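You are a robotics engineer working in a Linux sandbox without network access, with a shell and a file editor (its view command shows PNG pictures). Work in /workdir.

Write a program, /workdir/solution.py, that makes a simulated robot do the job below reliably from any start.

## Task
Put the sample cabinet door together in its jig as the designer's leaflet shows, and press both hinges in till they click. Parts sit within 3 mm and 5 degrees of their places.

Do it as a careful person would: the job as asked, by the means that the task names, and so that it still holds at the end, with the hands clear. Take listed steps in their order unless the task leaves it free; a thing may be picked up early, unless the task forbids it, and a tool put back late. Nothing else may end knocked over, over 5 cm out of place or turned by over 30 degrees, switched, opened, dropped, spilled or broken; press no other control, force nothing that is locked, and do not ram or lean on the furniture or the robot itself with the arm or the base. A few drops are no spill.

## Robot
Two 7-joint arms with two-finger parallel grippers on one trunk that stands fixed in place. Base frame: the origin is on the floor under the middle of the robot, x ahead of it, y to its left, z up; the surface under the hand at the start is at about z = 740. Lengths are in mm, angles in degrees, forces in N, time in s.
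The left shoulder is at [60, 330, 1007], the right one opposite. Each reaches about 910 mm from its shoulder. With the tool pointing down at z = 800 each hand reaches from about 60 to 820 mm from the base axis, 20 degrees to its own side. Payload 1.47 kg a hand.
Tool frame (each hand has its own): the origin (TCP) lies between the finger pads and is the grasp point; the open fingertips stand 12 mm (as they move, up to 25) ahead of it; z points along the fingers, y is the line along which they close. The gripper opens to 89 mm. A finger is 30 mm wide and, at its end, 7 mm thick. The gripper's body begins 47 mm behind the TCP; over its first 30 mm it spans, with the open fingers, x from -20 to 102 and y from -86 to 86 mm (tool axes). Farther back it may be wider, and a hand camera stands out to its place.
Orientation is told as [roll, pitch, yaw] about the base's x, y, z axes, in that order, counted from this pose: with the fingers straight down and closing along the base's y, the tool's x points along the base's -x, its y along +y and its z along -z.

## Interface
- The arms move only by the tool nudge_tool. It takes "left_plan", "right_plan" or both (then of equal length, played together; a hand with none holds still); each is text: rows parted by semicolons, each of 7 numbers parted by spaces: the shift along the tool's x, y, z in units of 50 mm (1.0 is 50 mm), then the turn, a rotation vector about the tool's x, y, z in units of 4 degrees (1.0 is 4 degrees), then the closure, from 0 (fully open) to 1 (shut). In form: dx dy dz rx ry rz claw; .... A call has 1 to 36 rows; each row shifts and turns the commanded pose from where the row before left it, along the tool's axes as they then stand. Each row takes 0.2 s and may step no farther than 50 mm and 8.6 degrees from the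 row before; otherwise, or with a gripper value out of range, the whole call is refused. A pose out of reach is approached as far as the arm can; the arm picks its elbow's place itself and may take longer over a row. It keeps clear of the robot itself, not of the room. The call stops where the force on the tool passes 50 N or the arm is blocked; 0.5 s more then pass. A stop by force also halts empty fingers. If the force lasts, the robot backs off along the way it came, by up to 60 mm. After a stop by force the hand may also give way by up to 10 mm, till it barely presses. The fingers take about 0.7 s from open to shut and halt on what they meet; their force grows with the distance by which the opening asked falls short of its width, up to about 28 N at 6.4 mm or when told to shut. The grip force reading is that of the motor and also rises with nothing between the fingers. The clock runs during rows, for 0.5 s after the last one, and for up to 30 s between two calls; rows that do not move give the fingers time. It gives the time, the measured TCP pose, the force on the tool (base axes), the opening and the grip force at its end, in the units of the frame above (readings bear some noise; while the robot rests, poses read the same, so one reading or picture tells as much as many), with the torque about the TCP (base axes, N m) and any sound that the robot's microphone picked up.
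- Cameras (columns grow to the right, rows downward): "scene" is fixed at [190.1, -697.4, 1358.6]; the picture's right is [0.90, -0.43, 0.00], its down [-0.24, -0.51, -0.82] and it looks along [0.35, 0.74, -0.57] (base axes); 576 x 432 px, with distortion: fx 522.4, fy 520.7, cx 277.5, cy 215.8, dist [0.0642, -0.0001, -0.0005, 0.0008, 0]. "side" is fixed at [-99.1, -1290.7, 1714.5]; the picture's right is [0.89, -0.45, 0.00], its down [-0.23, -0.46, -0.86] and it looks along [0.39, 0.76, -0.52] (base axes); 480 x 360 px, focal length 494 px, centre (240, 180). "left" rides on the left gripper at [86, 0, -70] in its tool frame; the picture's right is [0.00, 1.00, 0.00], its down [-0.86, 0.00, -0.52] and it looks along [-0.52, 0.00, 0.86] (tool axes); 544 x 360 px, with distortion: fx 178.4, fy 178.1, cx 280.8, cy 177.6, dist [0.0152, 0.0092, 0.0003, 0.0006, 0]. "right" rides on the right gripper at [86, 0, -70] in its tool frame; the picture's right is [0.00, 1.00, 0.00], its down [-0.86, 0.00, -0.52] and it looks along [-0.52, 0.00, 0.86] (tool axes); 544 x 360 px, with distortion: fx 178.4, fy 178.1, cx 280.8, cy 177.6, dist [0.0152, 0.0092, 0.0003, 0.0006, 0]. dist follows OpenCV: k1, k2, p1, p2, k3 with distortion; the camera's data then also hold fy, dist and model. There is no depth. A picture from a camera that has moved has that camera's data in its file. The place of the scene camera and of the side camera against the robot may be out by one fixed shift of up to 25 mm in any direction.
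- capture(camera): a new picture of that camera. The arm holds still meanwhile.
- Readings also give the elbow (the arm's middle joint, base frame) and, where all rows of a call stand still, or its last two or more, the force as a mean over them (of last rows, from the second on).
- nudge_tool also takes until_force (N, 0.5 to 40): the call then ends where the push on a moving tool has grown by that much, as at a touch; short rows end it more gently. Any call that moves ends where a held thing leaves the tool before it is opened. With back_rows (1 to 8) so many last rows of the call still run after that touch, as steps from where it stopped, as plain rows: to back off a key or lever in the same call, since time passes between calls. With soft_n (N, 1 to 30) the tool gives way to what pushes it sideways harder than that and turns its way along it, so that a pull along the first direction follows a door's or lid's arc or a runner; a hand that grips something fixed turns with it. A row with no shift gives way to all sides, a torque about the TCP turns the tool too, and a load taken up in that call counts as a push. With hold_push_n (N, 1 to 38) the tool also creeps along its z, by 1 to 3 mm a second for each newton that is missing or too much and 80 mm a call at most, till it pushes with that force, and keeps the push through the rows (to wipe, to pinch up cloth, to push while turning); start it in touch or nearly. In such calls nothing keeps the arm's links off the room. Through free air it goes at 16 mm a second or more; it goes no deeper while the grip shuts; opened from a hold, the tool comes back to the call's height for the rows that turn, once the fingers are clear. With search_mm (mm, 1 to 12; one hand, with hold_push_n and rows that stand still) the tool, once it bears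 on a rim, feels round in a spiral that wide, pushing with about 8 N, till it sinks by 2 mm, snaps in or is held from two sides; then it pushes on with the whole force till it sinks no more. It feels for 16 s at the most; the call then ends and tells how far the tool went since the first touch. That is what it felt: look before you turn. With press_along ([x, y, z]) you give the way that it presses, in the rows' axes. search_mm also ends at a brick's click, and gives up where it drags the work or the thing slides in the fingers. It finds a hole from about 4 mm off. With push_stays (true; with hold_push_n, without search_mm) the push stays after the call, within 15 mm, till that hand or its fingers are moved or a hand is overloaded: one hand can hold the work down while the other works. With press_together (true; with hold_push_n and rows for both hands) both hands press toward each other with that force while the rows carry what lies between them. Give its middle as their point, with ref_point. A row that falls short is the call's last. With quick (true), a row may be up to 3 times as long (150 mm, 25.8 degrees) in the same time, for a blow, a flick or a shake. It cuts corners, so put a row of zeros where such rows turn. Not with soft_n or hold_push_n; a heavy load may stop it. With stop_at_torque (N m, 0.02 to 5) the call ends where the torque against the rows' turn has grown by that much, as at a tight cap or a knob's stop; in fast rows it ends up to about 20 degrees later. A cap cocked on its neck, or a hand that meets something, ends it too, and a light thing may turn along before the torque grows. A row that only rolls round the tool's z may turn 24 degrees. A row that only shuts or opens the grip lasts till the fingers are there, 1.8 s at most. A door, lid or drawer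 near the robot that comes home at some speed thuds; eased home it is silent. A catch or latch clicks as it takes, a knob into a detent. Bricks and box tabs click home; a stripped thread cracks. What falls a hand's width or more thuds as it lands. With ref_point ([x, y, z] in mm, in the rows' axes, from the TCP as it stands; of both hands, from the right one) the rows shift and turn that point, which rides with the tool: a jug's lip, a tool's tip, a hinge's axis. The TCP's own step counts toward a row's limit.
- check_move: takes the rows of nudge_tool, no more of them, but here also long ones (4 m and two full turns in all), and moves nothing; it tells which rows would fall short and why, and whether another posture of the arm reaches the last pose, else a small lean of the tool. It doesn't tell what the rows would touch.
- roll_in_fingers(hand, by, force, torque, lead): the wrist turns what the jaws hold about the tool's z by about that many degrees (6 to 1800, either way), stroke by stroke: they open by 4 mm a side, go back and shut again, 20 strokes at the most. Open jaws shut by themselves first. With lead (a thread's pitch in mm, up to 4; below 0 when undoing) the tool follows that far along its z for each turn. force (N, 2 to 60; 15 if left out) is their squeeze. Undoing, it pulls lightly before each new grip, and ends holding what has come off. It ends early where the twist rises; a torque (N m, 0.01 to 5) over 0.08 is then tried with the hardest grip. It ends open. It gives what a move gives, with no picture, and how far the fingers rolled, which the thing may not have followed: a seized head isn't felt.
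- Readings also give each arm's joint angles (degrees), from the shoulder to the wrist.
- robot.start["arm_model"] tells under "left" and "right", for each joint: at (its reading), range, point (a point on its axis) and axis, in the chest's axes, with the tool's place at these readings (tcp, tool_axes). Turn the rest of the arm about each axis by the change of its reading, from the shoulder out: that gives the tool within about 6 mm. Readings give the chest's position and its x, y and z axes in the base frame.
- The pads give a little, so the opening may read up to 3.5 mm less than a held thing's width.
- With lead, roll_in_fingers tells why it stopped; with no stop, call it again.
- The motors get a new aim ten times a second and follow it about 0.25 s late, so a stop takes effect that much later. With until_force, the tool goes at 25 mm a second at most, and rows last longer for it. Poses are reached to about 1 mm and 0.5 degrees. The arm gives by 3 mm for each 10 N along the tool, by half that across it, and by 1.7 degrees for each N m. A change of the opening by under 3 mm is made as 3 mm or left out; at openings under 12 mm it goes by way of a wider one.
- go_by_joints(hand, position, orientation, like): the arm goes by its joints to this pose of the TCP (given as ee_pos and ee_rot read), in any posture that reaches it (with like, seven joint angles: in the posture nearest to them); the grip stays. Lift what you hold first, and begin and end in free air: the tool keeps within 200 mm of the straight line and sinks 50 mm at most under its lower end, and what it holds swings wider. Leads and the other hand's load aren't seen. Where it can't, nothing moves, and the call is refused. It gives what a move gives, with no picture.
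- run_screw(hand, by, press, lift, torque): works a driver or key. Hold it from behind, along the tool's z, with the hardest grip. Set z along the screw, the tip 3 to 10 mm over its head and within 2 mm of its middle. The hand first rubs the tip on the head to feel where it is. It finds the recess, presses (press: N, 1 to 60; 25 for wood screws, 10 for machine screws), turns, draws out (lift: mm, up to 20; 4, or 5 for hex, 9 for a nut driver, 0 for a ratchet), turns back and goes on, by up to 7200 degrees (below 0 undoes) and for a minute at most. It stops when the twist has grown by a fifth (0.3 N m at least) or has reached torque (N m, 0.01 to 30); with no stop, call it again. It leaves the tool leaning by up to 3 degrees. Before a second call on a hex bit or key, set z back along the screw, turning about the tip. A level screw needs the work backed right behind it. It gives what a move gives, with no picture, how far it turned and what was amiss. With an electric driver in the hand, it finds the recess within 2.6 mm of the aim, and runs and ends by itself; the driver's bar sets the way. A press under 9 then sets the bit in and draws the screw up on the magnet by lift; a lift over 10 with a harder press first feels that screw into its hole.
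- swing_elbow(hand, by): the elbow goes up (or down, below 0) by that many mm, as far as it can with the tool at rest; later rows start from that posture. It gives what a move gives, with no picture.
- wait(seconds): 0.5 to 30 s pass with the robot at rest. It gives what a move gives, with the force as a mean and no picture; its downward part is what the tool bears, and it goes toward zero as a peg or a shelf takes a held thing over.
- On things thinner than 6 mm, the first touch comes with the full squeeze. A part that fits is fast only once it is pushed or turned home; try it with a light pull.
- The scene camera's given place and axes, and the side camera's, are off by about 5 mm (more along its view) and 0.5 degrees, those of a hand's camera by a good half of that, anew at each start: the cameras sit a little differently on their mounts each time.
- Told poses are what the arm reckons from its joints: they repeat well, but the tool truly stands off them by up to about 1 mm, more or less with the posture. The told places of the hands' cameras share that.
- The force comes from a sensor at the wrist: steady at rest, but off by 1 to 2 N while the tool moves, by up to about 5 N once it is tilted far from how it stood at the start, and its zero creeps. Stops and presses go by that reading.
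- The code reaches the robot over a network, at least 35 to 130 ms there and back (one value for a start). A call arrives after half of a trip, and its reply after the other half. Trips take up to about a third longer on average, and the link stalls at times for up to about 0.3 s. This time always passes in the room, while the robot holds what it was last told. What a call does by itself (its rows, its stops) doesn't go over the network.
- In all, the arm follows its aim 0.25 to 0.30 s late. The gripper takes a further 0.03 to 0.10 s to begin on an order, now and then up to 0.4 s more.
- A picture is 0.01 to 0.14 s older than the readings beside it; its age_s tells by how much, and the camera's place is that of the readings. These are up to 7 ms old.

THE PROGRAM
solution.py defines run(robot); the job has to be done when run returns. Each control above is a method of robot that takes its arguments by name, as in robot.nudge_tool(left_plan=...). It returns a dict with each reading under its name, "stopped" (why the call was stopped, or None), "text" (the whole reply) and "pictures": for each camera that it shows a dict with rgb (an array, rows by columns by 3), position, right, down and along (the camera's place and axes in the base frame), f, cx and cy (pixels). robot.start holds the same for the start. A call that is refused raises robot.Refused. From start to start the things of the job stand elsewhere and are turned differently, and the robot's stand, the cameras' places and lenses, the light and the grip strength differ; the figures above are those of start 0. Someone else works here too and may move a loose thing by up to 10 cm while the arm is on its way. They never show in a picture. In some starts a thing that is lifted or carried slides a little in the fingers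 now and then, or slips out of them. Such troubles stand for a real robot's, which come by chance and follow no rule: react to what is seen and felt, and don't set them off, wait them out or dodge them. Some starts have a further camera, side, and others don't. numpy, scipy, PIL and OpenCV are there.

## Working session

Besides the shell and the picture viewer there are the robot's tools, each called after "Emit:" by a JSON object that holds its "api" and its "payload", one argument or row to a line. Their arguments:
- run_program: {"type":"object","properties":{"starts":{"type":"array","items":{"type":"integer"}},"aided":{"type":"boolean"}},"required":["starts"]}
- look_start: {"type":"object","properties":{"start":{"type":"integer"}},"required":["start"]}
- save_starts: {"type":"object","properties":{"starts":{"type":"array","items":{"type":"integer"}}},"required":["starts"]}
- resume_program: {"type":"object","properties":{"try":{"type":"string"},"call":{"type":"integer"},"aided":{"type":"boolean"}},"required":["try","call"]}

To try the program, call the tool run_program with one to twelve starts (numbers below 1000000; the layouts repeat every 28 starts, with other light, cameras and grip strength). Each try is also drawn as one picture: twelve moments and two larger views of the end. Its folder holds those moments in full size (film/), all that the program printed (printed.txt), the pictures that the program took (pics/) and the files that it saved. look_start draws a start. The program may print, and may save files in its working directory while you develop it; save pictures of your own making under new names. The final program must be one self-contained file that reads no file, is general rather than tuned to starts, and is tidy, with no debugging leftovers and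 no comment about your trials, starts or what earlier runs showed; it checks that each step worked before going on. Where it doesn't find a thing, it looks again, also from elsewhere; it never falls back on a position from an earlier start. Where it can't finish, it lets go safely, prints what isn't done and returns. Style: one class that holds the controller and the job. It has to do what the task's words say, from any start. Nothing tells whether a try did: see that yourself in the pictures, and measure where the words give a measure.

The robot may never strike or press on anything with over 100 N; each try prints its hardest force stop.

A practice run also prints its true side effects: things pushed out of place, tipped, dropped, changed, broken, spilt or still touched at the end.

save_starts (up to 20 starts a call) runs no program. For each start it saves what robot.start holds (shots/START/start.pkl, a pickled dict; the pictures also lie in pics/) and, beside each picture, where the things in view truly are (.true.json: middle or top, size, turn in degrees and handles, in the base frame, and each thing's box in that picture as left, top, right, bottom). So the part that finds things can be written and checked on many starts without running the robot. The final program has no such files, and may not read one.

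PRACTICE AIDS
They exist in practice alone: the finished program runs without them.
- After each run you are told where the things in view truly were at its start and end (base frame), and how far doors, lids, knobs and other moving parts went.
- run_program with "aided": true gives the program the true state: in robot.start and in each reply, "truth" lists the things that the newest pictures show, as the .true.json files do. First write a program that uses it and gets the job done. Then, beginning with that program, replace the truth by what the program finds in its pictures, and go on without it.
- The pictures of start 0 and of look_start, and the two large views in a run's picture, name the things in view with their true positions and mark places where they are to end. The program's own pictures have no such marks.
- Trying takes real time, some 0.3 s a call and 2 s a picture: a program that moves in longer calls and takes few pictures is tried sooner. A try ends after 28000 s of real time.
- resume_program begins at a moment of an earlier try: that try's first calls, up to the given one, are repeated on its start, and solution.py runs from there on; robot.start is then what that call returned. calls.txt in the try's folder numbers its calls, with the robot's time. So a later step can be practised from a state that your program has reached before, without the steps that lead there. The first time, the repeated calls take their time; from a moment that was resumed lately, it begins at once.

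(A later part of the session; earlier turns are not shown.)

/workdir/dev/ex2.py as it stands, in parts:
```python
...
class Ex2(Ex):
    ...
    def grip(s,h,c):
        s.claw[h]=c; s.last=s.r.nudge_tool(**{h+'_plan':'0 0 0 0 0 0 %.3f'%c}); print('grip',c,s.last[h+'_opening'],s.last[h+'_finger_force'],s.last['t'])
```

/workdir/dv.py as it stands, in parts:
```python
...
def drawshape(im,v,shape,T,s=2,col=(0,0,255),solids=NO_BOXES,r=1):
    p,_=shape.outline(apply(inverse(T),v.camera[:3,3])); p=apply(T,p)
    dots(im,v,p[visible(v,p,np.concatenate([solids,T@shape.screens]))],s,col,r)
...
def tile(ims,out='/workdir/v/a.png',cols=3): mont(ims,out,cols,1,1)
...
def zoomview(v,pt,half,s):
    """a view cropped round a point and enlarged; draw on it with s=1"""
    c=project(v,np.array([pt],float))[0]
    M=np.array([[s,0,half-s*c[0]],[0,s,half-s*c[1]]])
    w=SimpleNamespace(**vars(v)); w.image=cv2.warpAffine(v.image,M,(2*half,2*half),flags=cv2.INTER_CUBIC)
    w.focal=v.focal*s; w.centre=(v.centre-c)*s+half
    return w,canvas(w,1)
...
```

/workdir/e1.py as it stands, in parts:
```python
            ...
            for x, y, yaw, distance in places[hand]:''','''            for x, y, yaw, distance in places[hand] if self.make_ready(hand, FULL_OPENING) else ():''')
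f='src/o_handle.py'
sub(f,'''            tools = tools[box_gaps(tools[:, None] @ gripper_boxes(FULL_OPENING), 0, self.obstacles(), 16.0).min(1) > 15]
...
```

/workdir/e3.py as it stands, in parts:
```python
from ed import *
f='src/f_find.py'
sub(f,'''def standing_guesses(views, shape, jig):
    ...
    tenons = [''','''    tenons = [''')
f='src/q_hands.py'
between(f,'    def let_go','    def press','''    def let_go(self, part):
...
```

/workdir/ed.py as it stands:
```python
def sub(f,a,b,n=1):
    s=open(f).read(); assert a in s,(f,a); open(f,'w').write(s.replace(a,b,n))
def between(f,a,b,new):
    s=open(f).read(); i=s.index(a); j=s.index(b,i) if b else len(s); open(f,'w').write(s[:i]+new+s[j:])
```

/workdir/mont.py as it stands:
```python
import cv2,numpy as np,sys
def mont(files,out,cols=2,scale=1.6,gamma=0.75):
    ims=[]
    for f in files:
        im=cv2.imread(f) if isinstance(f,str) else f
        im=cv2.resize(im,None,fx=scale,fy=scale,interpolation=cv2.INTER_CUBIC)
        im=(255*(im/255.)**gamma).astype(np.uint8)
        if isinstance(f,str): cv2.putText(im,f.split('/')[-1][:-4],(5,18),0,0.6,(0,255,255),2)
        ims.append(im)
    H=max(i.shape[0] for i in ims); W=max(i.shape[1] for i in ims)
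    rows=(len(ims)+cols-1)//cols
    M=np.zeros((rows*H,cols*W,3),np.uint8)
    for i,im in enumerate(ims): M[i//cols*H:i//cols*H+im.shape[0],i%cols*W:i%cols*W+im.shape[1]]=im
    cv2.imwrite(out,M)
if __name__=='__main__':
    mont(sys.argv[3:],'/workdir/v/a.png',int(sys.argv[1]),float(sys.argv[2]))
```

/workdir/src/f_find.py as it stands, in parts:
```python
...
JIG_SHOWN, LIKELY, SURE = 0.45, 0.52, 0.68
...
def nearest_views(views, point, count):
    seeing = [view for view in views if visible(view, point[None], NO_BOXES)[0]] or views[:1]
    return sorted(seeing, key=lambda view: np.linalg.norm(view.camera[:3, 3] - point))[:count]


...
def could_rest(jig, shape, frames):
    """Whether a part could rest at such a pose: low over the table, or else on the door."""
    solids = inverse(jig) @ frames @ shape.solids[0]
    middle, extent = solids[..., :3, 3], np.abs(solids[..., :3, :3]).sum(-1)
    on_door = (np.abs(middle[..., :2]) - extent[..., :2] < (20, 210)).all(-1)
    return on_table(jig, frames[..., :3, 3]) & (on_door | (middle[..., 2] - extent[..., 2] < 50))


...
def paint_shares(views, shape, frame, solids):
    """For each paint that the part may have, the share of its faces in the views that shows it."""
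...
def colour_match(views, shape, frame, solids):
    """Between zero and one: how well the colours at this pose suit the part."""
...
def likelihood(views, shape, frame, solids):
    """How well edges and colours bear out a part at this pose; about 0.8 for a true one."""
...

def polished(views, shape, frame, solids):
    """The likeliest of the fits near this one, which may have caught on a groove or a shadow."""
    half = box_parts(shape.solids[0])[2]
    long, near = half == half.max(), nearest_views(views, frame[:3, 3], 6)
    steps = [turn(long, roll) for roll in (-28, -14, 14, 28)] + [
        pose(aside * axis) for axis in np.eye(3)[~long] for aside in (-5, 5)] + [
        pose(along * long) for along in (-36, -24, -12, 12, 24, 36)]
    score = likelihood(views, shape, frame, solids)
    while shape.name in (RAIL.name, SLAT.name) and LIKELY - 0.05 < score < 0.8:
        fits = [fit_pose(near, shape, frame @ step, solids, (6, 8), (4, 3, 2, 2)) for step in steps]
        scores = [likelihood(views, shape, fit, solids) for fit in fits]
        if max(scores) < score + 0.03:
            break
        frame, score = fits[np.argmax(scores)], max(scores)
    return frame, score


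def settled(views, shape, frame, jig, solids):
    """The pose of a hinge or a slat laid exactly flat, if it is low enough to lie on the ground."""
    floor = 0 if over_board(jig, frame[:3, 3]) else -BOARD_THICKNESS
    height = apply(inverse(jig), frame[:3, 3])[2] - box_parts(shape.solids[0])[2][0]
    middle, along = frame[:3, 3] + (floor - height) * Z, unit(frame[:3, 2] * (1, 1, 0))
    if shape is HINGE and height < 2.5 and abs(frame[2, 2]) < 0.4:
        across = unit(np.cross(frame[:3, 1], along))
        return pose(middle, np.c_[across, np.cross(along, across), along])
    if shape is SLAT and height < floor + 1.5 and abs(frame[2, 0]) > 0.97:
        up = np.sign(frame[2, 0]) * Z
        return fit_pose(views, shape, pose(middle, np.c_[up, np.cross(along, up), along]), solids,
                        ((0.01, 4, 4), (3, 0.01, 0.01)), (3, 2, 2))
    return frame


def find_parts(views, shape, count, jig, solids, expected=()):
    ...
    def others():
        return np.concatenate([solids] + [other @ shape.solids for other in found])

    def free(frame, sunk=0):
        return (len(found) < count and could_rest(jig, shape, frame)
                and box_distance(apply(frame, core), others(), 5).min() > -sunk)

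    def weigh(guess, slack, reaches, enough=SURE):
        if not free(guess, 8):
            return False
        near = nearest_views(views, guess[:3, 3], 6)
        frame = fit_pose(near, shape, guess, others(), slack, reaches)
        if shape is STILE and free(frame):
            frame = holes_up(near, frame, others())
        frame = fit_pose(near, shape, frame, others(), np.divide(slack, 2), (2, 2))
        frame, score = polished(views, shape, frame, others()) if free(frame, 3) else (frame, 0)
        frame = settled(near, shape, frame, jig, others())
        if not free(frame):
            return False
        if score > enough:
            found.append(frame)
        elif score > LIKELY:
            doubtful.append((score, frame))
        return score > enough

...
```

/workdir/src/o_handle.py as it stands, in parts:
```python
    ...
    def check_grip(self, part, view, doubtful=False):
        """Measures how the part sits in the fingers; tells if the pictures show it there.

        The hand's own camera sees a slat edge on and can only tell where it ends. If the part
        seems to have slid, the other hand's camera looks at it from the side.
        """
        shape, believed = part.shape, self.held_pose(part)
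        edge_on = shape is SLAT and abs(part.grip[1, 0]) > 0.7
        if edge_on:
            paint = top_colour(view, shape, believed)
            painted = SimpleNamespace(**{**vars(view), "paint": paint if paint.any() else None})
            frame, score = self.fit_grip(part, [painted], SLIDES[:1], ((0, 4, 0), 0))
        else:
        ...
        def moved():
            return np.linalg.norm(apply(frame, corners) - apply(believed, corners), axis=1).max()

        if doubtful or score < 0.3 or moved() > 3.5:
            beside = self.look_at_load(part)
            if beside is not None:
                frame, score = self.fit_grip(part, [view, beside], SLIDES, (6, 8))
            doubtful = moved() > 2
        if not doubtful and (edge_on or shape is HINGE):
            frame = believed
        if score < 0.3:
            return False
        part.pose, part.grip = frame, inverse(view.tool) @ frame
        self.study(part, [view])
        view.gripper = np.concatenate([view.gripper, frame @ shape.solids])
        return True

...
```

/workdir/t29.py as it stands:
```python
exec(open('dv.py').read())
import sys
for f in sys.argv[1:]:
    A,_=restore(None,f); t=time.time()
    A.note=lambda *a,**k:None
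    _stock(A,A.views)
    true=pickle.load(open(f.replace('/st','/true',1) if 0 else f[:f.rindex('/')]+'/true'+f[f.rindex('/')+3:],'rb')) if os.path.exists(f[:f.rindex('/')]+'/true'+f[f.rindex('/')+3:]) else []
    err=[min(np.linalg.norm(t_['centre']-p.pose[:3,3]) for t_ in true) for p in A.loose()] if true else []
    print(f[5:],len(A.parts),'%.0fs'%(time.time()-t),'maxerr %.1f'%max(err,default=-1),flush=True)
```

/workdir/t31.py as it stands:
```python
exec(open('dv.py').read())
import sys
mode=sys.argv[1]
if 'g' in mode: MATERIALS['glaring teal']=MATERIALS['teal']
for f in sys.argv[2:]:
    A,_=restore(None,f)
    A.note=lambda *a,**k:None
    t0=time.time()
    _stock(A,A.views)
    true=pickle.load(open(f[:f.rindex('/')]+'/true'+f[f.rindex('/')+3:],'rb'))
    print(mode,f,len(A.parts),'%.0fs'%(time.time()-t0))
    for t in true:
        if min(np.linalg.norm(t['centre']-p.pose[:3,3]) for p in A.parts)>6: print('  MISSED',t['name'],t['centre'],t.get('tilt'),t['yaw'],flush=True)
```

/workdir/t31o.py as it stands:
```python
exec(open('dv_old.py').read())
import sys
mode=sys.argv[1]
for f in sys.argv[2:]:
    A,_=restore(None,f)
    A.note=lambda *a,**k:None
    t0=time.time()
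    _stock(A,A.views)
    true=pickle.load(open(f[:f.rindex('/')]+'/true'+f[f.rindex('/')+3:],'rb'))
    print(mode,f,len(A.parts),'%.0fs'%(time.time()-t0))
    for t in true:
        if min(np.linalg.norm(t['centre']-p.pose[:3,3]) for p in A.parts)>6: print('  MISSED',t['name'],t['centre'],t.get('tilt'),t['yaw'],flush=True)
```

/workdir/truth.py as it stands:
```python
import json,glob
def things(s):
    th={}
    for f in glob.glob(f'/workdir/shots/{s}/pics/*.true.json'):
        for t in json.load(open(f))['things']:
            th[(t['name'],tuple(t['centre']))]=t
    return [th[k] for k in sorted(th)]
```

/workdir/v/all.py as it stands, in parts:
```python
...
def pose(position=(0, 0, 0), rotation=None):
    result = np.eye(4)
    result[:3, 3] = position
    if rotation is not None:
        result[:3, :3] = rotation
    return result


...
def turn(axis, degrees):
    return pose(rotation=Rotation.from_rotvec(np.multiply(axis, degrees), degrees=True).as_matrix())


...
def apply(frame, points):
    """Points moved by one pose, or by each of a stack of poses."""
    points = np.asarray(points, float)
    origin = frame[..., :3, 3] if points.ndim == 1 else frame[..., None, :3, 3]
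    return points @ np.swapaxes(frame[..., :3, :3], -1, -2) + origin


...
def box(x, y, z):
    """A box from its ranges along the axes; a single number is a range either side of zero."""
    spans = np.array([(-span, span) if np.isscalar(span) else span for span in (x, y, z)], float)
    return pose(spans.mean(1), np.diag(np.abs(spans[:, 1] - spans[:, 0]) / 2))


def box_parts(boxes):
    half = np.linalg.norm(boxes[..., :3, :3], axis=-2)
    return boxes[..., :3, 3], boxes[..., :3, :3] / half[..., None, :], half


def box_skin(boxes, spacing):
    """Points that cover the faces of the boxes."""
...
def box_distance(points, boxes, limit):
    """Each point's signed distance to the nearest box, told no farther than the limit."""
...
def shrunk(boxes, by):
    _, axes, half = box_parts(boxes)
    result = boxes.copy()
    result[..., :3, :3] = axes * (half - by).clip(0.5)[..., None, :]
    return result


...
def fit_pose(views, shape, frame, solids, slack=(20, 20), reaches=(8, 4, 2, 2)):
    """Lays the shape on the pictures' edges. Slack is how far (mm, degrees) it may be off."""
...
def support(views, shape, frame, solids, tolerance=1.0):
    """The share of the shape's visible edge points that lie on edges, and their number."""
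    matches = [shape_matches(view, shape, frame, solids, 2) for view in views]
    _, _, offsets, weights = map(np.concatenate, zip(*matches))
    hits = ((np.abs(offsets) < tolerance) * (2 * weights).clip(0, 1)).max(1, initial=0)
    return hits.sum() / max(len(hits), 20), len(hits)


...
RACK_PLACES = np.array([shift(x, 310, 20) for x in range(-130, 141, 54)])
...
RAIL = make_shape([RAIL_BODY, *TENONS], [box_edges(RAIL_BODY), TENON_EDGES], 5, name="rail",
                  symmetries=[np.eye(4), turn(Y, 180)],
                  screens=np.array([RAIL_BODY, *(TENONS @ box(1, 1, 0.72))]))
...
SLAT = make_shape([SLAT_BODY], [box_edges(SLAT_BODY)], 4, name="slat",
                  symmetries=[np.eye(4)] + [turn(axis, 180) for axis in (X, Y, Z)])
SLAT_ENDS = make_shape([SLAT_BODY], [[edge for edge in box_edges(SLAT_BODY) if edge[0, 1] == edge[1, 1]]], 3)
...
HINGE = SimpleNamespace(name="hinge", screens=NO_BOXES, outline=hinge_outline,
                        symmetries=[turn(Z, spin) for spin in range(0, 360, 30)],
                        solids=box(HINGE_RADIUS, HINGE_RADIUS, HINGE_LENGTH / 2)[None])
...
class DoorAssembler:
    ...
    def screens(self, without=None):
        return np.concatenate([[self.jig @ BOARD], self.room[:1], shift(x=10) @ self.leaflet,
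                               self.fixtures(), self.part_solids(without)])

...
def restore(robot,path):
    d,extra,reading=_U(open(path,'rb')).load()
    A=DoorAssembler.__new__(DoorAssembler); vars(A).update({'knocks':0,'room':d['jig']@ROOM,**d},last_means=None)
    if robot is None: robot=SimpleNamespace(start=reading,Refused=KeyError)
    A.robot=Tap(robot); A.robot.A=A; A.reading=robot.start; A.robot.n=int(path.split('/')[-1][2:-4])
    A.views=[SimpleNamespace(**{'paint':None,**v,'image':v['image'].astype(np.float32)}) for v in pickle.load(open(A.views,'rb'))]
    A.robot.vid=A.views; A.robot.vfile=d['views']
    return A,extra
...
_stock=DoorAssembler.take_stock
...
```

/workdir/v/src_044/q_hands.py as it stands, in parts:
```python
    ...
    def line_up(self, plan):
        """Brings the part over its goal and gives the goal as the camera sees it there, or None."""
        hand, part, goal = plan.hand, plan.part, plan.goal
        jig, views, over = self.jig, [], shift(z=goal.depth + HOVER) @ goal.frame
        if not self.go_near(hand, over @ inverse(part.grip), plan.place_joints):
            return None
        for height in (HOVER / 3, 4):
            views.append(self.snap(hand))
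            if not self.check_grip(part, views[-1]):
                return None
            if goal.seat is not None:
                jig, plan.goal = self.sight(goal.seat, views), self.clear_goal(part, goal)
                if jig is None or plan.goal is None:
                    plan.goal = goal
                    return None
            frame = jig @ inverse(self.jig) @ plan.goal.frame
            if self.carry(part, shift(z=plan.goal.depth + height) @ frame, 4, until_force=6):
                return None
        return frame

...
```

```bash
cd /workdir && cat src/g_grips.py src/h_seats.py src/e_shapes.py
```

```text
# ---------------------------------------------------------------------------------------- grips

FINGER_PLAY = 12.0
APPROACH, LIFT, HOVER = 80.0, 60.0, 30.0
SKEWS = ([(0, 0)], [(15, 0), (-15, 0), (30, 0), (-30, 0), (0, 4), (0, 7), (0, 10)])
# Shifts along and across a part and turns about the vertical to try where it lands on a ledge.
DODGES = {"rail": [(1.5, 0, 0), (-1.5, 0, 0), (0, 2, 0), (0, -2, 0), (3, 0, 0), (-3, 0, 0),
                   (0, 4, 0), (0, -4, 0), (5, 0, 0), (-5, 0, 0)],
          "slat": [(1.3, 0, 0), (-1.3, 0, 0), (0, 0, 0.8), (0, 0, -0.8), (2.5, 0, 0), (-2.5, 0, 0),
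                   (1.3, 1.5, 0.8), (-1.3, -1.5, 0.8), (1.3, -1.5, -0.8), (-1.3, 1.5, -0.8)],
          "hinge stile": [(1.3, 0, 0), (-1.3, 0, 0), (0, 0, 0.5), (0, 0, -0.5), (0, 2, 0), (0, -2, 0),
                          (2.6, 0, 0), (-2.6, 0, 0)],
          "hinge": [(0, 1.6, 0), (0, -1.6, 0), (1.6, 0, 0), (-1.6, 0, 0), (0, 3.2, 0), (0, -3.2, 0),
                    (2.5, 2, 0), (-2.5, -2, 0), (2.5, -2, 0), (-2.5, 2, 0)]}
# How far short of its seat a part may be let go, with the cost of that, and the push that seats it.
SHORTS = {"slat": ((0, 0), (6, 1.5), (12, 3), (20, 4), (32, 5), (50, 6), (75, 7)),
          "hinge": ((5, 0), (8, 2))}
PUSHES = {"rail": 12, "slat": 8, "hinge stile": 20, "hinge": 40}
# Shifts along the tool's x and z and turns about its y by which a part may have slid.
SLIDES = [(0, 0, 0), (5, 0, 0), (-5, 0, 0), (0, 6, 0), (0, 0, 8), (0, 0, -8), (0, 12, 0),
          (12, 0, 0), (-12, 0, 0), (0, 0, 18), (0, 0, -18)]
# The costs from which another way is looked for, and from which a part is shoved rather than taken.
DEAR, HOPELESS = 10.0, 30.0
MOST_MOVES, MOST_SETBACKS, MOST_KNOCKS = 80, 18, 2


def make_grips(shape, closing):
    """Tool poses in the part's frame that pinch it along one of its axes, and their costs."""
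    half = box_parts(shape.solids[0])[2]
    width, axis = 2 * half[closing], np.eye(3)[closing]
    short, long = sorted({0, 1, 2} - {closing}, key=lambda index: half[index])
    half = half.clip(max=90)

    def grid(short_ticks, long_ticks):
        return np.array([u * np.eye(3)[short] + v * np.eye(3)[long]
                         for u in short_ticks for v in long_ticks])

    touch, play, angles = half[[short, long]], half[[short, long]] - (2, 0), range(0, 360, 10)
    if shape is HINGE and closing == 2:
        touch, play, angles = (4, 4), (5, 12), (90,)
    elif shape is HINGE:
        touch[0] = 0.5
    face = grid(np.linspace(-1, 1, 12) * touch[0], np.linspace(-1, 1, 45) * touch[1])
    tips = grid(np.linspace(-1, 1, 11) * play[0], np.linspace(-1, 1, 13) * play[1])
    along = np.eye(3)[long]
    sides = [pose(rotation=np.c_[side * np.cross(axis, along), side * axis, along]) for side in (-1, 1)]
    turns = np.array([turn(axis, angle) @ side for angle in angles for side in sides])
    tools = (np.array([pose(tip) for tip in tips])[:, None] @ turns).reshape(-1, 4, 4)
    local = apply(inverse(tools), face)
    touching = (np.abs(local[..., 0]) < 13.5) & (local[..., 2] < -1.5) & (local[..., 2] > -36)
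    counts = touching.sum(1)
    centres = touching @ face / counts.clip(1)[:, None]
    depths = -(touching * local[..., 2]).sum(1) / counts.clip(1)
    tools = tools @ shift(z=-fingertip(width))
    body = np.concatenate([gripper_boxes(width)[4:], gripper_boxes(width + FINGER_PLAY)[4:]])
    good = (counts > 0.3 * counts.max()) & (box_gaps(tools[:, None] @ body, 0, shape.solids).min(1) > 5)
    good &= box_gaps(tools[:, None] @ gripper_boxes(width)[4:6], 0, shape.solids).min(1) > 3
    costs = (counts.max() / counts.clip(1) + ((centres / (25, 25, 45)) ** 2).sum(1)
             + ((3.7 - depths).clip(0) / 1.5) ** 2)
    return SimpleNamespace(width=width, tools=tools[good], centres=centres[good], costs=costs[good])


GRIPS = {shape.name: [make_grips(shape, axis) for axis in axes]
         for shape, axes in ((RAIL, (1, 0)), (SLAT, (0, 2)), (STILE, (0,)), (HINGE, (1, 2)))}


def room_costs(tools, opening, sweeps, obstacles):
    """Grows as the gripper, swept from each tool pose, comes near obstacles; infinite at a touch."""
    solids, costs = gripper_boxes(opening), np.zeros(len(tools))
    sweeps = np.broadcast_to(sweeps, (len(tools), 3))
    for pieces, least, enough, scale in ((solids[:4], 1.4, 3.5, 2), (solids[4:], 4, 12.0, 6)):
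        live = np.flatnonzero(np.isfinite(costs))
        gaps = box_gaps(tools[live, None] @ pieces, sweeps[live, None], obstacles, enough).min(1)
        costs[live] += np.where(gaps > least, ((enough - gaps) / scale) ** 2, np.inf)
    return costs


def tip_poses(points, leans):
    """Poses that set the shut fingers' end on a point; dearer by lean and away from the first point."""
    turns = [turn(apply(turn(Z, heading), X), lean) @ turn(Z, yaw) @ pose(rotation=TOOL_DOWN)
             for lean in leans for heading in range(0, 360, 45 if lean else 360) for yaw in range(0, 360, 30)]
    tips = np.array([pose(point) @ turned for point in points for turned in turns])
    costs = (np.linalg.norm(tips[:, :3, 3] - points[0], axis=1) / 10
             + np.degrees(np.arccos(-tips[:, 2, 2].clip(-1))) / 2)
    return tips @ shift(z=-fingertip(0)), costs


def make_goal(frame, cost=0.0, seat=None, short=0.0):
    """A pose at which to let go of a part: on the board, or in a seat and short of its end."""
    return SimpleNamespace(frame=shift(z=short) @ frame, home=frame, cost=cost, seat=seat, short=short,
                           depth=0.0 if seat is None else seat.depth - short)


def cheapest(plans):
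    return min((plan for plan in plans if plan is not None), key=lambda plan: plan.cost, default=None)


# ---------------------------------------------------------------------------------- the leaflet

SHOULDER = STILE_HEIGHT + RAIL_LENGTH
DOOR_TOP = SHOULDER + STILE_HEIGHT
HINGE_PROUD = 17.0
STILE_SEAT = shift(z=SHOULDER + STILE_HEIGHT / 2)


def make_seat(step, name, shape, kind, frame, mouth, guide, lead=0.0):
    """A part's place in the jig's frame.

    The part enters at the height of the mouth, after passing between other parts for the length
    of the lead. The guide is what a camera sees of the mouth.
    """
    foot = apply(frame @ shape.solids, -Z)[:, 2].min()
    return SimpleNamespace(step=step, name=name, shape=shape, kind=kind, frame=frame, guide=guide,
                           lead=lead, mouth=np.r_[frame[:2, 3], mouth], depth=mouth - foot + lead)


def rail_seat(name, kind, y):
    frame = shift(0, y, STILE_HEIGHT + RAIL_LENGTH / 2) @ turn(Z, 180 * (y > 0))
    return make_seat(0, name, RAIL, kind, frame, STILE_HEIGHT, JIG)


def rail_tops(places):
    edges = np.r_[box_edges(RAIL_BODY, True), TENON_EDGES[TENON_EDGES[:, 0, 2] > 0]].reshape(-1, 3)
    frames = [shift(0, y, SHOULDER - RAIL_LENGTH / 2) for y in places]
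    return make_shape(NO_BOXES, [apply(frame, edges).reshape(-1, 2, 3) for frame in frames], 3)


def slat_seat(row, kind, side):
    frame = shift(0, side * RAIL_PITCH / 2, STILE_HEIGHT - GROOVE_DEPTH + 40 * row - 20)
    return make_seat(row, f"the {kind} slat of row {row}", SLAT, kind, frame, SHOULDER,
                     rail_tops((0, side * RAIL_PITCH)), TENON_LENGTH)


def hinge_seat(name, y):
    guide = make_shape(NO_BOXES, [box_edges(STILE_SEAT @ STILE_BODY, True), ring(7.0) + (0, y, DOOR_TOP)], 4)
    frame = shift(0, y, DOOR_TOP + HINGE_PROUD - HINGE_LENGTH / 2)
    return make_seat(5, name, HINGE, "hinge", frame, DOOR_TOP, guide)


SEATS = [rail_seat("the middle rail", "middle", 0), rail_seat("the left end rail", "end", RAIL_PITCH),
         rail_seat("the right end rail", "end", -RAIL_PITCH),
         *[slat_seat(row, kind, side) for row in (1, 2, 3) for kind, side in (("teal", 1), ("cream", -1))],
         make_seat(4, "the hinge stile", STILE, "stile", STILE_SEAT, SHOULDER + TENON_LENGTH,
                   rail_tops((-RAIL_PITCH, 0, RAIL_PITCH))),
         hinge_seat("the left hinge", 130), hinge_seat("the right hinge", -130)]
LAST_STEP = {seat.shape.name: seat.step for seat in SEATS}


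# -------------------------------------------------------------------------------------- the kit

def make_shape(solids, edges, spacing, **details):
    """A thing's boxes, the main one first, and the points on its edges that pictures show."""
    samples = edge_samples(np.concatenate(edges), spacing)
    return SimpleNamespace(**{"solids": np.array(solids), "screens": np.array(solids),
                              "outline": lambda eye: samples, **details})


def ring(radius, corners=16):
    angles = np.linspace(0, 2 * np.pi, corners + 1)
    points = radius / np.cos(np.pi / corners) * np.c_[np.cos(angles), np.sin(angles), 0 * angles]
    return np.stack([points[:-1], points[1:]], 1)


NO_BOXES = np.zeros((0, 4, 4))
TABLE_HEIGHT, BOARD_THICKNESS, STILE_HEIGHT = 740.0, 9.0, 45.0
BOARD = box((-170, 190), 390, (-BOARD_THICKNESS, 0))
JIG_BLOCKS = np.array(
    [shift(x, y) @ box(14.5, 20, (0, 24)) for x in (-25.5, 25.5) for y in (-120, 80)]
    + [shift(0, y) @ box(30, 5.5, (0, 16)) for y in (-206.5, 206.5)]
    + [shift(x, -272) @ box(16, 25, (0, 20)) for x in (-105, -5, 95)]
    + [shift(x, -352) @ box(14, 14, (0, 8)) for x in (-80, 0)])
RACK_PLACES = np.array([shift(x, 310, 20) for x in range(-130, 141, 54)])
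RACKS = np.array([place @ box((4.4 * side, 13 * side), 40, (-20, -8))
                  for place in RACK_PLACES for side in (-1, 1)])
KNOB = box((-41, -11), (135, 165), (7, 37))
KNOB_STILE = box(11, 200, (0, STILE_HEIGHT))
JIG = make_shape([KNOB_STILE, KNOB, *JIG_BLOCKS], [
    box_edges(solid, True) for solid in (KNOB_STILE, BOARD, *JIG_BLOCKS)], 6)
# The table, the walls and the counter beside it, as they stand round the jig at the start.
ROOM = np.array([
    box((-247, 450), 500, (-700, -BOARD_THICKNESS)), box(1500, (505, 700), 1500),
    box((455, 700), 1500, 1500), box((-135, 700), (-1200, -508), (-700, 170)),
    box((-40, 700), (-1200, -570), (170, 300))])
TRUNK = np.array([box((-200, 175), 460, (600, 742)), box((-120, -10), 50, (742, 1800))])
LEAFLET_SHEET = turn(Y, 31) @ box((0, 4), 210, (0, 310))
LEAFLET = make_shape([LEAFLET_SHEET, box((100, 190), 210, (0, 160))], [
    apply(LEAFLET_SHEET, [(-1, -1, 1), (-1, -1, -1), (-1, -1, -1), (-1, 1, -1), (-1, 1, -1),
                          (-1, 1, 1)]).reshape(-1, 2, 3)], 8, screens=NO_BOXES)

# A part's own frame is the jig's frame moved to the part's middle, as the part sits in the door.
RAIL_PITCH, RAIL_LENGTH, TENON_LENGTH, GROOVE_DEPTH = 177.5, 107.0, 18.0, 8.0
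RAIL_BODY = box(11, 22.5, RAIL_LENGTH / 2)
TENONS = np.array([shift(z=end * 62.5) @ box(4, 13.5, TENON_LENGTH / 2) for end in (-1, 1)])
TENON_EDGES = np.array(
    [((x, y, end * 55), (x, y, end * 69)) for x in (-4, 4) for y in (-13.5, 13.5) for end in (-1, 1)]
    + [((x, -11, end * 71.5), (x, 11, end * 71.5)) for x in (-1.5, 1.5) for end in (-1, 1)])
RAIL = make_shape([RAIL_BODY, *TENONS], [box_edges(RAIL_BODY), TENON_EDGES], 5, name="rail",
                  symmetries=[np.eye(4), turn(Y, 180)],
                  screens=np.array([RAIL_BODY, *(TENONS @ box(1, 1, 0.72))]))
SLAT_BODY = box(4, 73, 20)
SLAT = make_shape([SLAT_BODY], [box_edges(SLAT_BODY)], 4, name="slat",
                  symmetries=[np.eye(4)] + [turn(axis, 180) for axis in (X, Y, Z)])
SLAT_ENDS = make_shape([SLAT_BODY], [[edge for edge in box_edges(SLAT_BODY) if edge[0, 1] == edge[1, 1]]], 3)
STILE_BODY = box(11, 200, STILE_HEIGHT / 2)
HOLE_PLACES = np.array([(0, y, STILE_HEIGHT / 2) for y in (-130, 130)])
HOLE_EDGES = np.concatenate([ring(7.0) + place for place in HOLE_PLACES])
HOLES = make_shape([STILE_BODY], [HOLE_EDGES], 3)
STILE = make_shape([STILE_BODY], [box_edges(STILE_BODY), HOLE_EDGES], 6, name="hinge stile",
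                   symmetries=[np.eye(4), turn(Z, 180)])
HINGE_RADIUS, HINGE_LENGTH = 7.0, 32.0


def hinge_outline(eye):
    """The rim of the barrel as seen from the eye: its two sides and the arcs at its ends."""
    facing = np.arctan2(eye[1], eye[0])
    side = np.arccos(HINGE_RADIUS / max(np.hypot(*eye[:2]), HINGE_RADIUS))
    points, tangents = [], []
    for angle in (facing - side, facing + side):
        for z in np.arange(-13, 14, 2.0):
            points.append((HINGE_RADIUS * np.cos(angle), HINGE_RADIUS * np.sin(angle), z))
            tangents.append(Z)
    for z in (-15.0, 15.0):
        away = np.pi * (np.sign(z) * eye[2] > 15)
        for angle in facing + away + np.linspace(-1, 1, 7):
            points.append((HINGE_RADIUS * np.cos(angle), HINGE_RADIUS * np.sin(angle), z))
            tangents.append((-np.sin(angle), np.cos(angle), 0))
    return np.array(points), np.array(tangents)


HINGE = SimpleNamespace(name="hinge", screens=NO_BOXES, outline=hinge_outline,
                        symmetries=[turn(Z, spin) for spin in range(0, 360, 30)],
                        solids=box(HINGE_RADIUS, HINGE_RADIUS, HINGE_LENGTH / 2)[None])
```

```bash
cd /workdir && F="runs/044_start82/st132.pkl runs/044_start82/st170.pkl runs/044_start82/st545.pkl runs/044_start82/st722.pkl runs/044_start82/st765.pkl runs/044_start56/st030.pkl runs/044_start73/st030.pkl"
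(python3 t31.py - $F > v/o1.txt 2>&1 &  python3 t31o.py - $F > v/o2.txt 2>&1; wait); cat v/o1.txt v/o2.txt; grep -n "stocked\|checkpoint" runs/044_start82/trace.txt | cut -c1-80
```

```text
- runs/044_start82/st132.pkl 11 5s
  MISSED barrel hinge [689.0, -236.0, 756.0] 90 18.0
- runs/044_start82/st170.pkl 11 13s
  MISSED barrel hinge [689.0, -236.0, 756.0] 90 18.0
- runs/044_start82/st545.pkl 11 20s
  MISSED beadboard slat [521.0, 278.0, 761.0] 116 -90.0
- runs/044_start82/st722.pkl 11 18s
  MISSED beadboard slat [521.0, 278.0, 761.0] 116 -90.0
- runs/044_start82/st765.pkl 11 25s
  MISSED beadboard slat [521.0, 278.0, 761.0] 116 -90.0
- runs/044_start56/st030.pkl 11 17s
  MISSED beadboard slat [755.0, 330.0, 769.0] 0 -90.0
- runs/044_start73/st030.pkl 10 13s
  MISSED beadboard slat [805.0, 330.0, 769.0] 0 -90.0
  MISSED barrel hinge [757.0, -140.0, 756.0] 90 -14.0
- runs/044_start82/st132.pkl 11 5s
  MISSED barrel hinge [689.0, -236.0, 756.0] 90 18.0
- runs/044_start82/st170.pkl 11 13s
  MISSED barrel hinge [689.0, -236.0, 756.0] 90 18.0
- runs/044_start82/st545.pkl 11 19s
  MISSED beadboard slat [521.0, 278.0, 761.0] 116 -90.0
- runs/044_start82/st722.pkl 11 14s
  MISSED beadboard slat [521.0, 278.0, 761.0] 116 -90.0
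- runs/044_start82/st765.pkl 11 26s
  MISSED beadboard slat [521.0, 278.0, 761.0] 116 -90.0
- runs/044_start56/st030.pkl 11 10s
  MISSED beadboard slat [755.0, 330.0, 769.0] 0 -90.0
- runs/044_start73/st030.pkl 10 10s
  MISSED beadboard slat [805.0, 330.0, 769.0] 0 -90.0
  MISSED barrel hinge [757.0, -140.0, 756.0] 90 -14.0
31:== checkpoint 30 stock
33:   > stocked 12 52s
34:== checkpoint 30 ['the middle rail', 'the left end rail', 'the right end rail
67:== checkpoint 51 ['the middle rail', 'the left end rail', 'the right end rail
125:== checkpoint 88 ['the middle rail', 'the left end rail']
177:== checkpoint 132 stock
181:   > stocked 11 12s
220:== checkpoint 170 stock
224:   > stocked 11 23s
225:== checkpoint 170 ['the middle rail', 'the left end rail']
292:== checkpoint 213 ['the middle rail']
395:== checkpoint 294 stock
399:   > stocked 12 4s
400:== checkpoint 294 ['the teal slat of row 1', 'the cream slat of row 1']
495:== checkpoint 368 stock
499:   > stocked 12 1s
500:== checkpoint 368 ['the teal slat of row 1', 'the cream slat of row 1']
517:== checkpoint 378 ['the cream slat of row 1']
569:== checkpoint 408 ['the teal slat of row 2', 'the cream slat of row 2']
630:== checkpoint 461 stock
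634:   > stocked 12 3s
635:== checkpoint 461 ['the teal slat of row 2', 'the cream slat of row 2']
687:== checkpoint 491 ['the teal slat of row 2']
750:== checkpoint 545 stock
753:   > stocked 11 23s
795:== checkpoint 586 stock
798:   > stocked 12 6s
799:== checkpoint 586 ['the teal slat of row 2']
991:== checkpoint 722 stock
995:   > stocked 11 25s
1039:== checkpoint 765 stock
1042:   > stocked 11 29s
1043:== checkpoint 765 ['the teal slat of row 2']
1106:== checkpoint 807 ['the teal slat of row 2']
1208:== checkpoint 880 stock
1212:   > stocked 12 3s
1213:== checkpoint 880 ['the teal slat of row 3', 'the cream slat of row 3']
1263:== checkpoint 910 ['the teal slat of row 3']
1317:== checkpoint 958 stock
1321:   > stocked 12 6s
1322:== checkpoint 958 ['the teal slat of row 3']
1375:== checkpoint 990 ['the teal slat of row 3']
1406:== checkpoint 1007 ['the hinge stile']
1452:== checkpoint 1035 ['the left hinge', 'the right hinge']
1499:== checkpoint 1066 ['the left hinge', 'the right hinge']
1529:== checkpoint 1084 ['the right hinge']
1580:== checkpoint 1119 ['the right hinge']
```

```bash
cd /workdir && cat > t32.py <<'E'
exec(open('dv.py').read())
import sys
ims=[]
for f in sys.argv[1:]:
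    A,_=restore(None,f)
    A.note=lambda *a,**k:None
    _stock(A,A.views)
    fr=A.jig@RACK_PLACES[5]
    sol=A.screens()
    near=nearest_views(A.views,fr[:3,3],6)
    fit=fit_pose(near,SLAT,fr,sol,(1,0.5),(2,))
    print(f,fr[:3,3],fit[:3,3],support(A.views,SLAT,fit,sol),support(A.views,SLAT_ENDS,fit,sol,1.5),colour_match(A.views,SLAT,fit,sol),paint_shares(A.views,SLAT,fit,sol))
    print([(p.pose[:3,3].round(),p.signs) for p in A.parts if p.shape is SLAT])
    for v in near[:4]:
        w,im=zoomview(v,fr[:3,3],200,4); drawshape(im,w,SLAT,fit,1,solids=sol); ims.append(im)
tile(ims,cols=4)
E
python3 t32.py runs/044_start56/st030.pkl runs/044_start73/st030.pkl
```

```text
runs/044_start56/st030.pkl [755.74 329.64 769.08] [755.93 329.99 768.96] (0.648458615011346, 452) (0.7396781271932149, 202) 1.0 [0.8762764682094797, 0.0005830736836471996]
[(array([485., 330., 768.]), array([0.88, 0.03])), (array([540., 330., 769.]), array([0.  , 0.84])), (array([594., 330., 768.]), array([0.88, 0.03])), (array([648., 330., 768.]), array([0.  , 0.86])), (array([701., 330., 770.]), array([0.  , 0.74]))]
runs/044_start73/st030.pkl [805.85 329.83 769.23] [805.08 329.31 769.84] (0.7523965845649986, 438) (0.810305883575763, 168) 1.0 [0.7734429839357815, 0.012930469969998816]
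[(array([536., 331., 769.]), array([0.84, 0.  ])), (array([590., 330., 768.]), array([0.  , 0.85])), (array([644., 330., 768.]), array([0.8 , 0.01])), (array([698., 330., 769.]), array([0.  , 0.86])), (array([752., 330., 769.]), array([0.  , 0.77]))]
```

View /workdir/v/a.png

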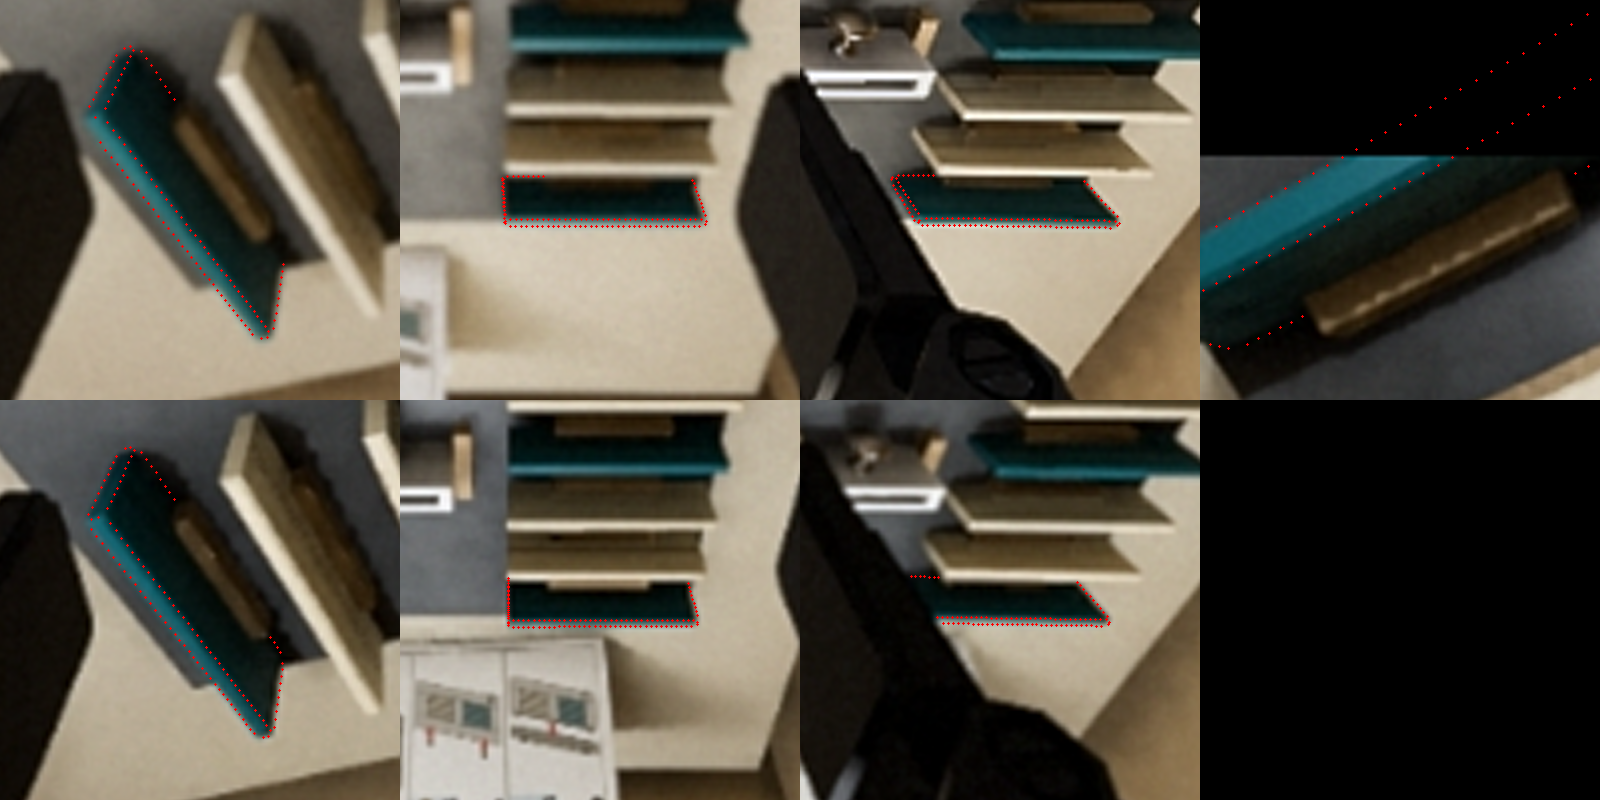

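```bash
cd /workdir && cat > t32.py <<'E'
exec(open('dv.py').read())
import sys
_pol=polished
def polished(views,shape,frame,solids):
    out=_pol(views,shape,frame,solids)
    if shape is SLAT: print('pol',frame[:3,3],out[0][:3,3],out[1])
    return out
for f in sys.argv[1:]:
    A,_=restore(None,f)
    A.note=lambda *a,**k:None
    print(A.jig[:3,3],len(A.parts))
    _stock(A,A.views)
    fr=A.jig@RACK_PLACES[5]
    core = box_skin(SLAT.solids[:1] @ box(0.5, 0.6, 0.6), 10)
    S=A.screens()
    print([(i,box_distance(apply(fr,core),S[i:i+1],5).min()) for i in range(len(S)) if box_distance(apply(fr,core),S[i:i+1],5).min()<5], could_rest(A.jig,SLAT,fr))
    print(A.leaflet)
E
python3 t32.py runs/044_start56/st030.pkl | head -40
```

```text
[615.46  19.77 749.03] 0
pol [485.5  330.43 768.4 ] [485.5  330.43 768.4 ] 0.7745129069340754
pol [539.55 330.11 768.65] [539.55 330.11 768.65] 0.8768711634171314
pol [593.73 330.21 768.22] [593.73 330.21 768.22] 0.835763861388205
pol [647.97 330.2  768.39] [647.97 330.2  768.39] 0.9000321101873092
pol [701.27 330.34 769.67] [701.27 330.34 769.67] 0.8718383113331648
pol [755.97 330.05 768.94] [759.1 330.2 760.5] 0.7536054127911727
pol [753.86 329.03 766.3 ] [759.01 330.24 760.64] 0.7696993835874506
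pol [754.05 329.03 766.02] [759.28 330.23 760.39] 0.767089774009335
pol [754.56 329.16 765.77] [759.39 330.26 760.31] 0.7668169697787127
pol [754.57 329.44 766.34] [760.19 330.42 759.49] 0.7685666079915936
pol [740.85 329.92 795.52] [740.85 329.92 795.52] 0.37498562387886386
pol [754.51 328.82 765.63] [759.91 330.38 759.72] 0.772264606604695
pol [759.74 330.32 759.44] [760.34 330.44 759.33] 0.7707986150143875
pol [760.48 330.54 758.69] [760.41 330.53 759.29] 0.7769496924146104
pol [754.82 329.58 766.52] [758.74 330.14 760.79] 0.7712406637171385
pol [769.42 331.95 762.81] [769.42 331.95 762.81] 0.37320940179842305
pol [757.22 329.32 764.53] [759.65 330.27 760.01] 0.7709498824276311
pol [756.33 329.24 764.73] [759.94 330.32 759.74] 0.7634418468509311
pol [761.64 330.47 764.38] [761.64 330.47 764.38] 0.2890993001892985
pol [749.4  327.73 783.22] [753.36 327.46 767.14] 0.7411170632299715
pol [742.42 310.2  798.67] [742.42 310.2  798.67] 0.1310521429697024
pol [743.93 307.48 803.89] [743.93 307.48 803.89] 0.33104575212576776
pol [734.96 303.5  810.72] [734.96 303.5  810.72] 0.3196910935439496
pol [740.43 311.9  798.76] [740.43 311.9  798.76] 0.09085951001633086
pol [757.16 328.66 769.98] [757.16 328.66 769.98] 0.3107858093129359
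pol [776.79 333.87 767.18] [787.59 333.36 758.36] 0.6719903657715728
pol [ 779.72 -246.4   770.98] [ 779.72 -246.4   770.98] 0.07476781641212027
pol [ 781.74 -243.    762.64] [ 781.74 -243.    762.64] 0.062147914721694994
pol [ 780.08 -246.19  768.25] [ 780.08 -246.19  768.25] 0.07125449969054112
pol [ 782.22 -241.98  765.54] [ 782.22 -241.98  765.54] 0.03416876864219992
[(27, 2.3999712), (28, 2.3999705)] True
[[[   1.71    0.45   79.78  941.77]
  [  -0.    210.     -0.2     3.88]
  [  -1.03    0.04  132.89  871.98]
  [   0.      0.      0.      1.  ]]

 [[  45.      0.45   -0.03 1005.25]
  [  -0.1   210.     -0.01    3.75]
  [   0.02    0.04   80.    820.18]
```

```bash
cd /workdir && python3 - <<'E'
exec(open('ed.py').read())
f='src/f_find.py'
sub(f,'''def polished(views, shape, frame, solids):
    """The likeliest of the fits near this one, which may have caught on a groove or a shadow."""''','''def polished(views, shape, frame, solids, free):
    """The likeliest free fit near this one, which may have caught on a groove or a shadow."""''')
sub(f,"        scores = [likelihood(views, shape, fit, solids) for fit in fits]\n        if max(scores) < score + 0.03:","        scores = [likelihood(views, shape, fit, solids) if free(fit, 1) else 0 for fit in fits]\n        if max(scores) < score + 0.03:")
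sub(f,"polished(views, shape, frame, others()) if free(frame, 3)","polished(views, shape, frame, others(), free) if free(frame, 3)")
E
L=$(ls runs/047_start56/st*.pkl runs/044_start*/st*.pkl runs/04[0-3]_start*/st*.pkl | grep -v start81) && echo $L | wc -w && (python3 t29.py $(echo $L | tr ' ' '\n' | awk 'NR%2') > v/o1.txt 2>&1 & python3 t29.py $(echo $L | tr ' ' '\n' | awk 'NR%2==0') > v/o2.txt 2>&1; wait); cat v/o1.txt v/o2.txt | sort | awk '$2!=12 || $5>3.5'; cat v/o1.txt v/o2.txt | wc -l
```

```text
62
044_start56/st030.pkl 12 8s maxerr 5.0
044_start73/st030.pkl 11 7s maxerr 1.4
044_start73/st159.pkl 12 2s maxerr 4.5
044_start73/st213.pkl 12 1s maxerr 4.8
044_start82/st132.pkl 11 5s maxerr 2.6
044_start82/st170.pkl 11 13s maxerr 1.6
044_start82/st545.pkl 11 19s maxerr 1.8
044_start82/st722.pkl 11 17s maxerr 3.8
044_start82/st765.pkl 11 23s maxerr 1.8
044_start82/st958.pkl 12 3s maxerr 5.3
044_start83/st031.pkl 12 6s maxerr 4.0
044_start83/st213.pkl 12 19s maxerr 4.1
044_start83/st495.pkl 12 16s maxerr 4.2
62
```

```bash
cd /workdir && python3 - <<'E'
exec(open('ed.py').read())
f='src/f_find.py'
between(f,'def polished(','def settled(','''def polished(views, shape, frame, solids):
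    """The likeliest of the fits near this one, which may have caught on a groove or a shadow."""
    half, skin = box_parts(shape.solids[0])[2], box_skin(shrunk(shape.solids[:1], 1), 10)
    long, near = half == half.max(), nearest_views(views, frame[:3, 3], 6)
    steps = [turn(long, roll) for roll in (-28, -14, 14, 28)] + [
        pose(aside * axis) for axis in np.eye(3)[~long] for aside in (-5, 5)] + [
        pose(along * long) for along in (-36, -24, -12, 12, 24, 36)]

    def merit(fit):
        sunk = -box_distance(apply(fit, skin), solids, 1.0).min().clip(max=0)
        return likelihood(views, shape, fit, solids) - 0.04 * sunk

    score = likelihood(views, shape, frame, solids)
    while shape.name in (RAIL.name, SLAT.name) and LIKELY - 0.05 < score < 0.8:
        best = max((fit_pose(near, shape, frame @ step, solids, (6, 8), (4, 3, 2, 2)) for step in steps), key=merit)
        if merit(best) < merit(frame) + 0.03:
            break
        frame, score = best, likelihood(views, shape, best, solids)
    return frame, score


''')
sub(f,"polished(views, shape, frame, others(), free) if free(frame, 3)","polished(views, shape, frame, others()) if free(frame, 3)")
E
L=$(ls runs/047_start56/st*.pkl runs/044_start*/st*.pkl runs/04[0-3]_start*/st*.pkl | grep -v start81) && echo $L | wc -w && (python3 t29.py $(echo $L | tr ' ' '\n' | awk 'NR%2') > v/o1.txt 2>&1 & python3 t29.py $(echo $L | tr ' ' '\n' | awk 'NR%2==0') > v/o2.txt 2>&1; wait); cat v/o1.txt v/o2.txt | sort | awk '$2!=12 || $5>3.5'; cat v/o1.txt v/o2.txt | wc -l; ls runs/03[0-9]_start*/st*.pkl | wc -l
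```

```text
62
044_start73/st030.pkl 11 7s maxerr 1.4
044_start73/st159.pkl 12 3s maxerr 4.5
044_start73/st213.pkl 12 2s maxerr 4.8
044_start82/st132.pkl 11 5s maxerr 1.6
044_start82/st170.pkl 11 14s maxerr 1.6
044_start82/st545.pkl 11 21s maxerr 1.8
044_start82/st722.pkl 11 19s maxerr 5.0
044_start82/st765.pkl 11 25s maxerr 1.8
044_start82/st958.pkl 12 4s maxerr 5.3
044_start83/st031.pkl 12 6s maxerr 4.0
044_start83/st213.pkl 12 19s maxerr 4.1
044_start83/st495.pkl 12 20s maxerr 4.2
62
169
```

```bash
cd /workdir && python3 - <<'E'
exec(open('ed.py').read())
f='src/o_handle.py'
sub(f,"        if not doubtful and (edge_on or shape is HINGE):","        if not doubtful and (shape is SLAT or shape is HINGE):")
sub(f,'''        The hand's own camera sees a slat edge on and can only tell where it ends. If the part
        seems to have slid, the other hand's camera looks at it from the side.''','''        The hand's own camera cannot tell how far off a slat or a hinge is, only whether it is
        still in place. If the part seems to have slid, the other hand's camera looks from the side.''')
f='src/q_hands.py'
sub(f,"            if not self.check_grip(part, views[-1]):\n                return None\n            if goal.seat","            by_edges = part.shape is SLAT and abs(part.grip[1, 2]) > 0.7\n            if not self.check_grip(part, views[-1], by_edges and len(views) == 1):\n                return None\n            if goal.seat")
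E
./build.sh dev/log.py; cat build.sh dev/drop.py sb.sh tr.sh
```

```text
2652 solution.py
#!/bin/bash
# usage: build.sh [devtail.py ...]
cd /workdir; cat src/*.py > solution.py
for f in "$@"; do cat $f >> solution.py; done
python3 -m py_compile solution.py && wc -l solution.py

# dev: lets parts fall on the way, to exercise the recovery
import random as _r
DROP_P=0.3; DROP_MAX=3
_pick,_swing,_lineup=DoorAssembler.pick,DoorAssembler.swing,DoorAssembler.line_up
def _drop(self,hand):
    self.dropin=None; self.drops=getattr(self,'drops',0)+1; part=self.held[hand]
    self.note('INJECT drop',part.shape.name,apply(inverse(self.jig),self.held_pose(part)[:3,3]).round(),say=True)
    self.set_opening(hand,min(88,part.width+14)); self.nudge(hand,np.zeros((3,6))); self.set_opening(hand,0)
def _lu(self,plan):
    rr=_r.Random(int(self.robot.n*7+abs(self.jig[0,3])*1000)); self.dropin=None
    if rr.random()<DROP_P and getattr(self,'drops',0)<DROP_MAX:
        if rr.random()<0.1: _drop(self,plan.hand); return None
        self.dropin=rr.uniform(0.55,0.99)*np.abs(plan.place_joints-self.joints(plan.hand)).max()
    out=_lineup(self,plan); self.dropin=None
    return out
_DEPTH=[0]
def _sw(self,hand,q,goal):
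    if self.held[hand] and getattr(self,'dropin',None) is not None and not _DEPTH[0]:
        d=np.abs(goal-q).max()
        if d>self.dropin:
            _DEPTH[0]+=1; _swing(self,hand,q,q+(goal-q)*self.dropin/d); _DEPTH[0]-=1; _drop(self,hand); return False
        self.dropin-=d
    _DEPTH[0]+=1
    try: return _swing(self,hand,q,goal)
    finally: _DEPTH[0]-=1
DoorAssembler.line_up=_lu; DoorAssembler.swing=_sw
#!/bin/bash
# usage: sb.sh runprefix : one line per setback with its last notes
for d in /workdir/runs/$1*; do echo "== ${d##*/}"; W=400 ./tr.sh ${d##*/} | python3 -c "
import sys,re
L=[l.strip() for l in sys.stdin]; plan=''
for i,l in enumerate(L):
    w=l.split()
    if len(w)>1 and w[1]=='plan': plan=' '.join(w[2:]).split('[')[0]
    if 'SETBACK' in l:
        prev=[x for x in L[max(0,i-4):i] if 'checkpoint' not in x and ' left inf' not in x and not re.match(r'\d+ (plan|early)',x)][-${2:-2}:]
        print(w[0],plan,'|',' | '.join(re.sub(r'; the commanded.*|stopped in row \d+ \(\w+ hand\)|^#?\d+ (t\S+)?','',x)[:${3:-75}] for x in prev))
    elif re.search('FALSE|ERROR|shove|refused',l) or ('stocked' in l and 'stocked 12' not in l): print('   ',l[:120])
    elif 'grooves' in l and min(abs(float(x)) for x in re.findall(r'-?[\d.]+',l)[1:])<1.5: print('   ',l)
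"; done
#!/bin/bash
# usage: tr.sh rundir [fromcall] [tocall] : notes only, with call numbers
awk -v a=${2:-0} -v b=${3:-99999} '/^#/{n=substr($1,2)+0; if($0~/stopped|sound|heard/ && $0!~/changed by as much/ && n>=a && n<=b) print substr($0,1,12) substr($0,index($0," o")); next} n>=a && n<=b {print n, $0}' /workdir/runs/$1*/trace.txt | sed 's/   > //; s/  */ /g; s/\[ /[/g; s/array//g' | cut -c1-${W:-170}
```

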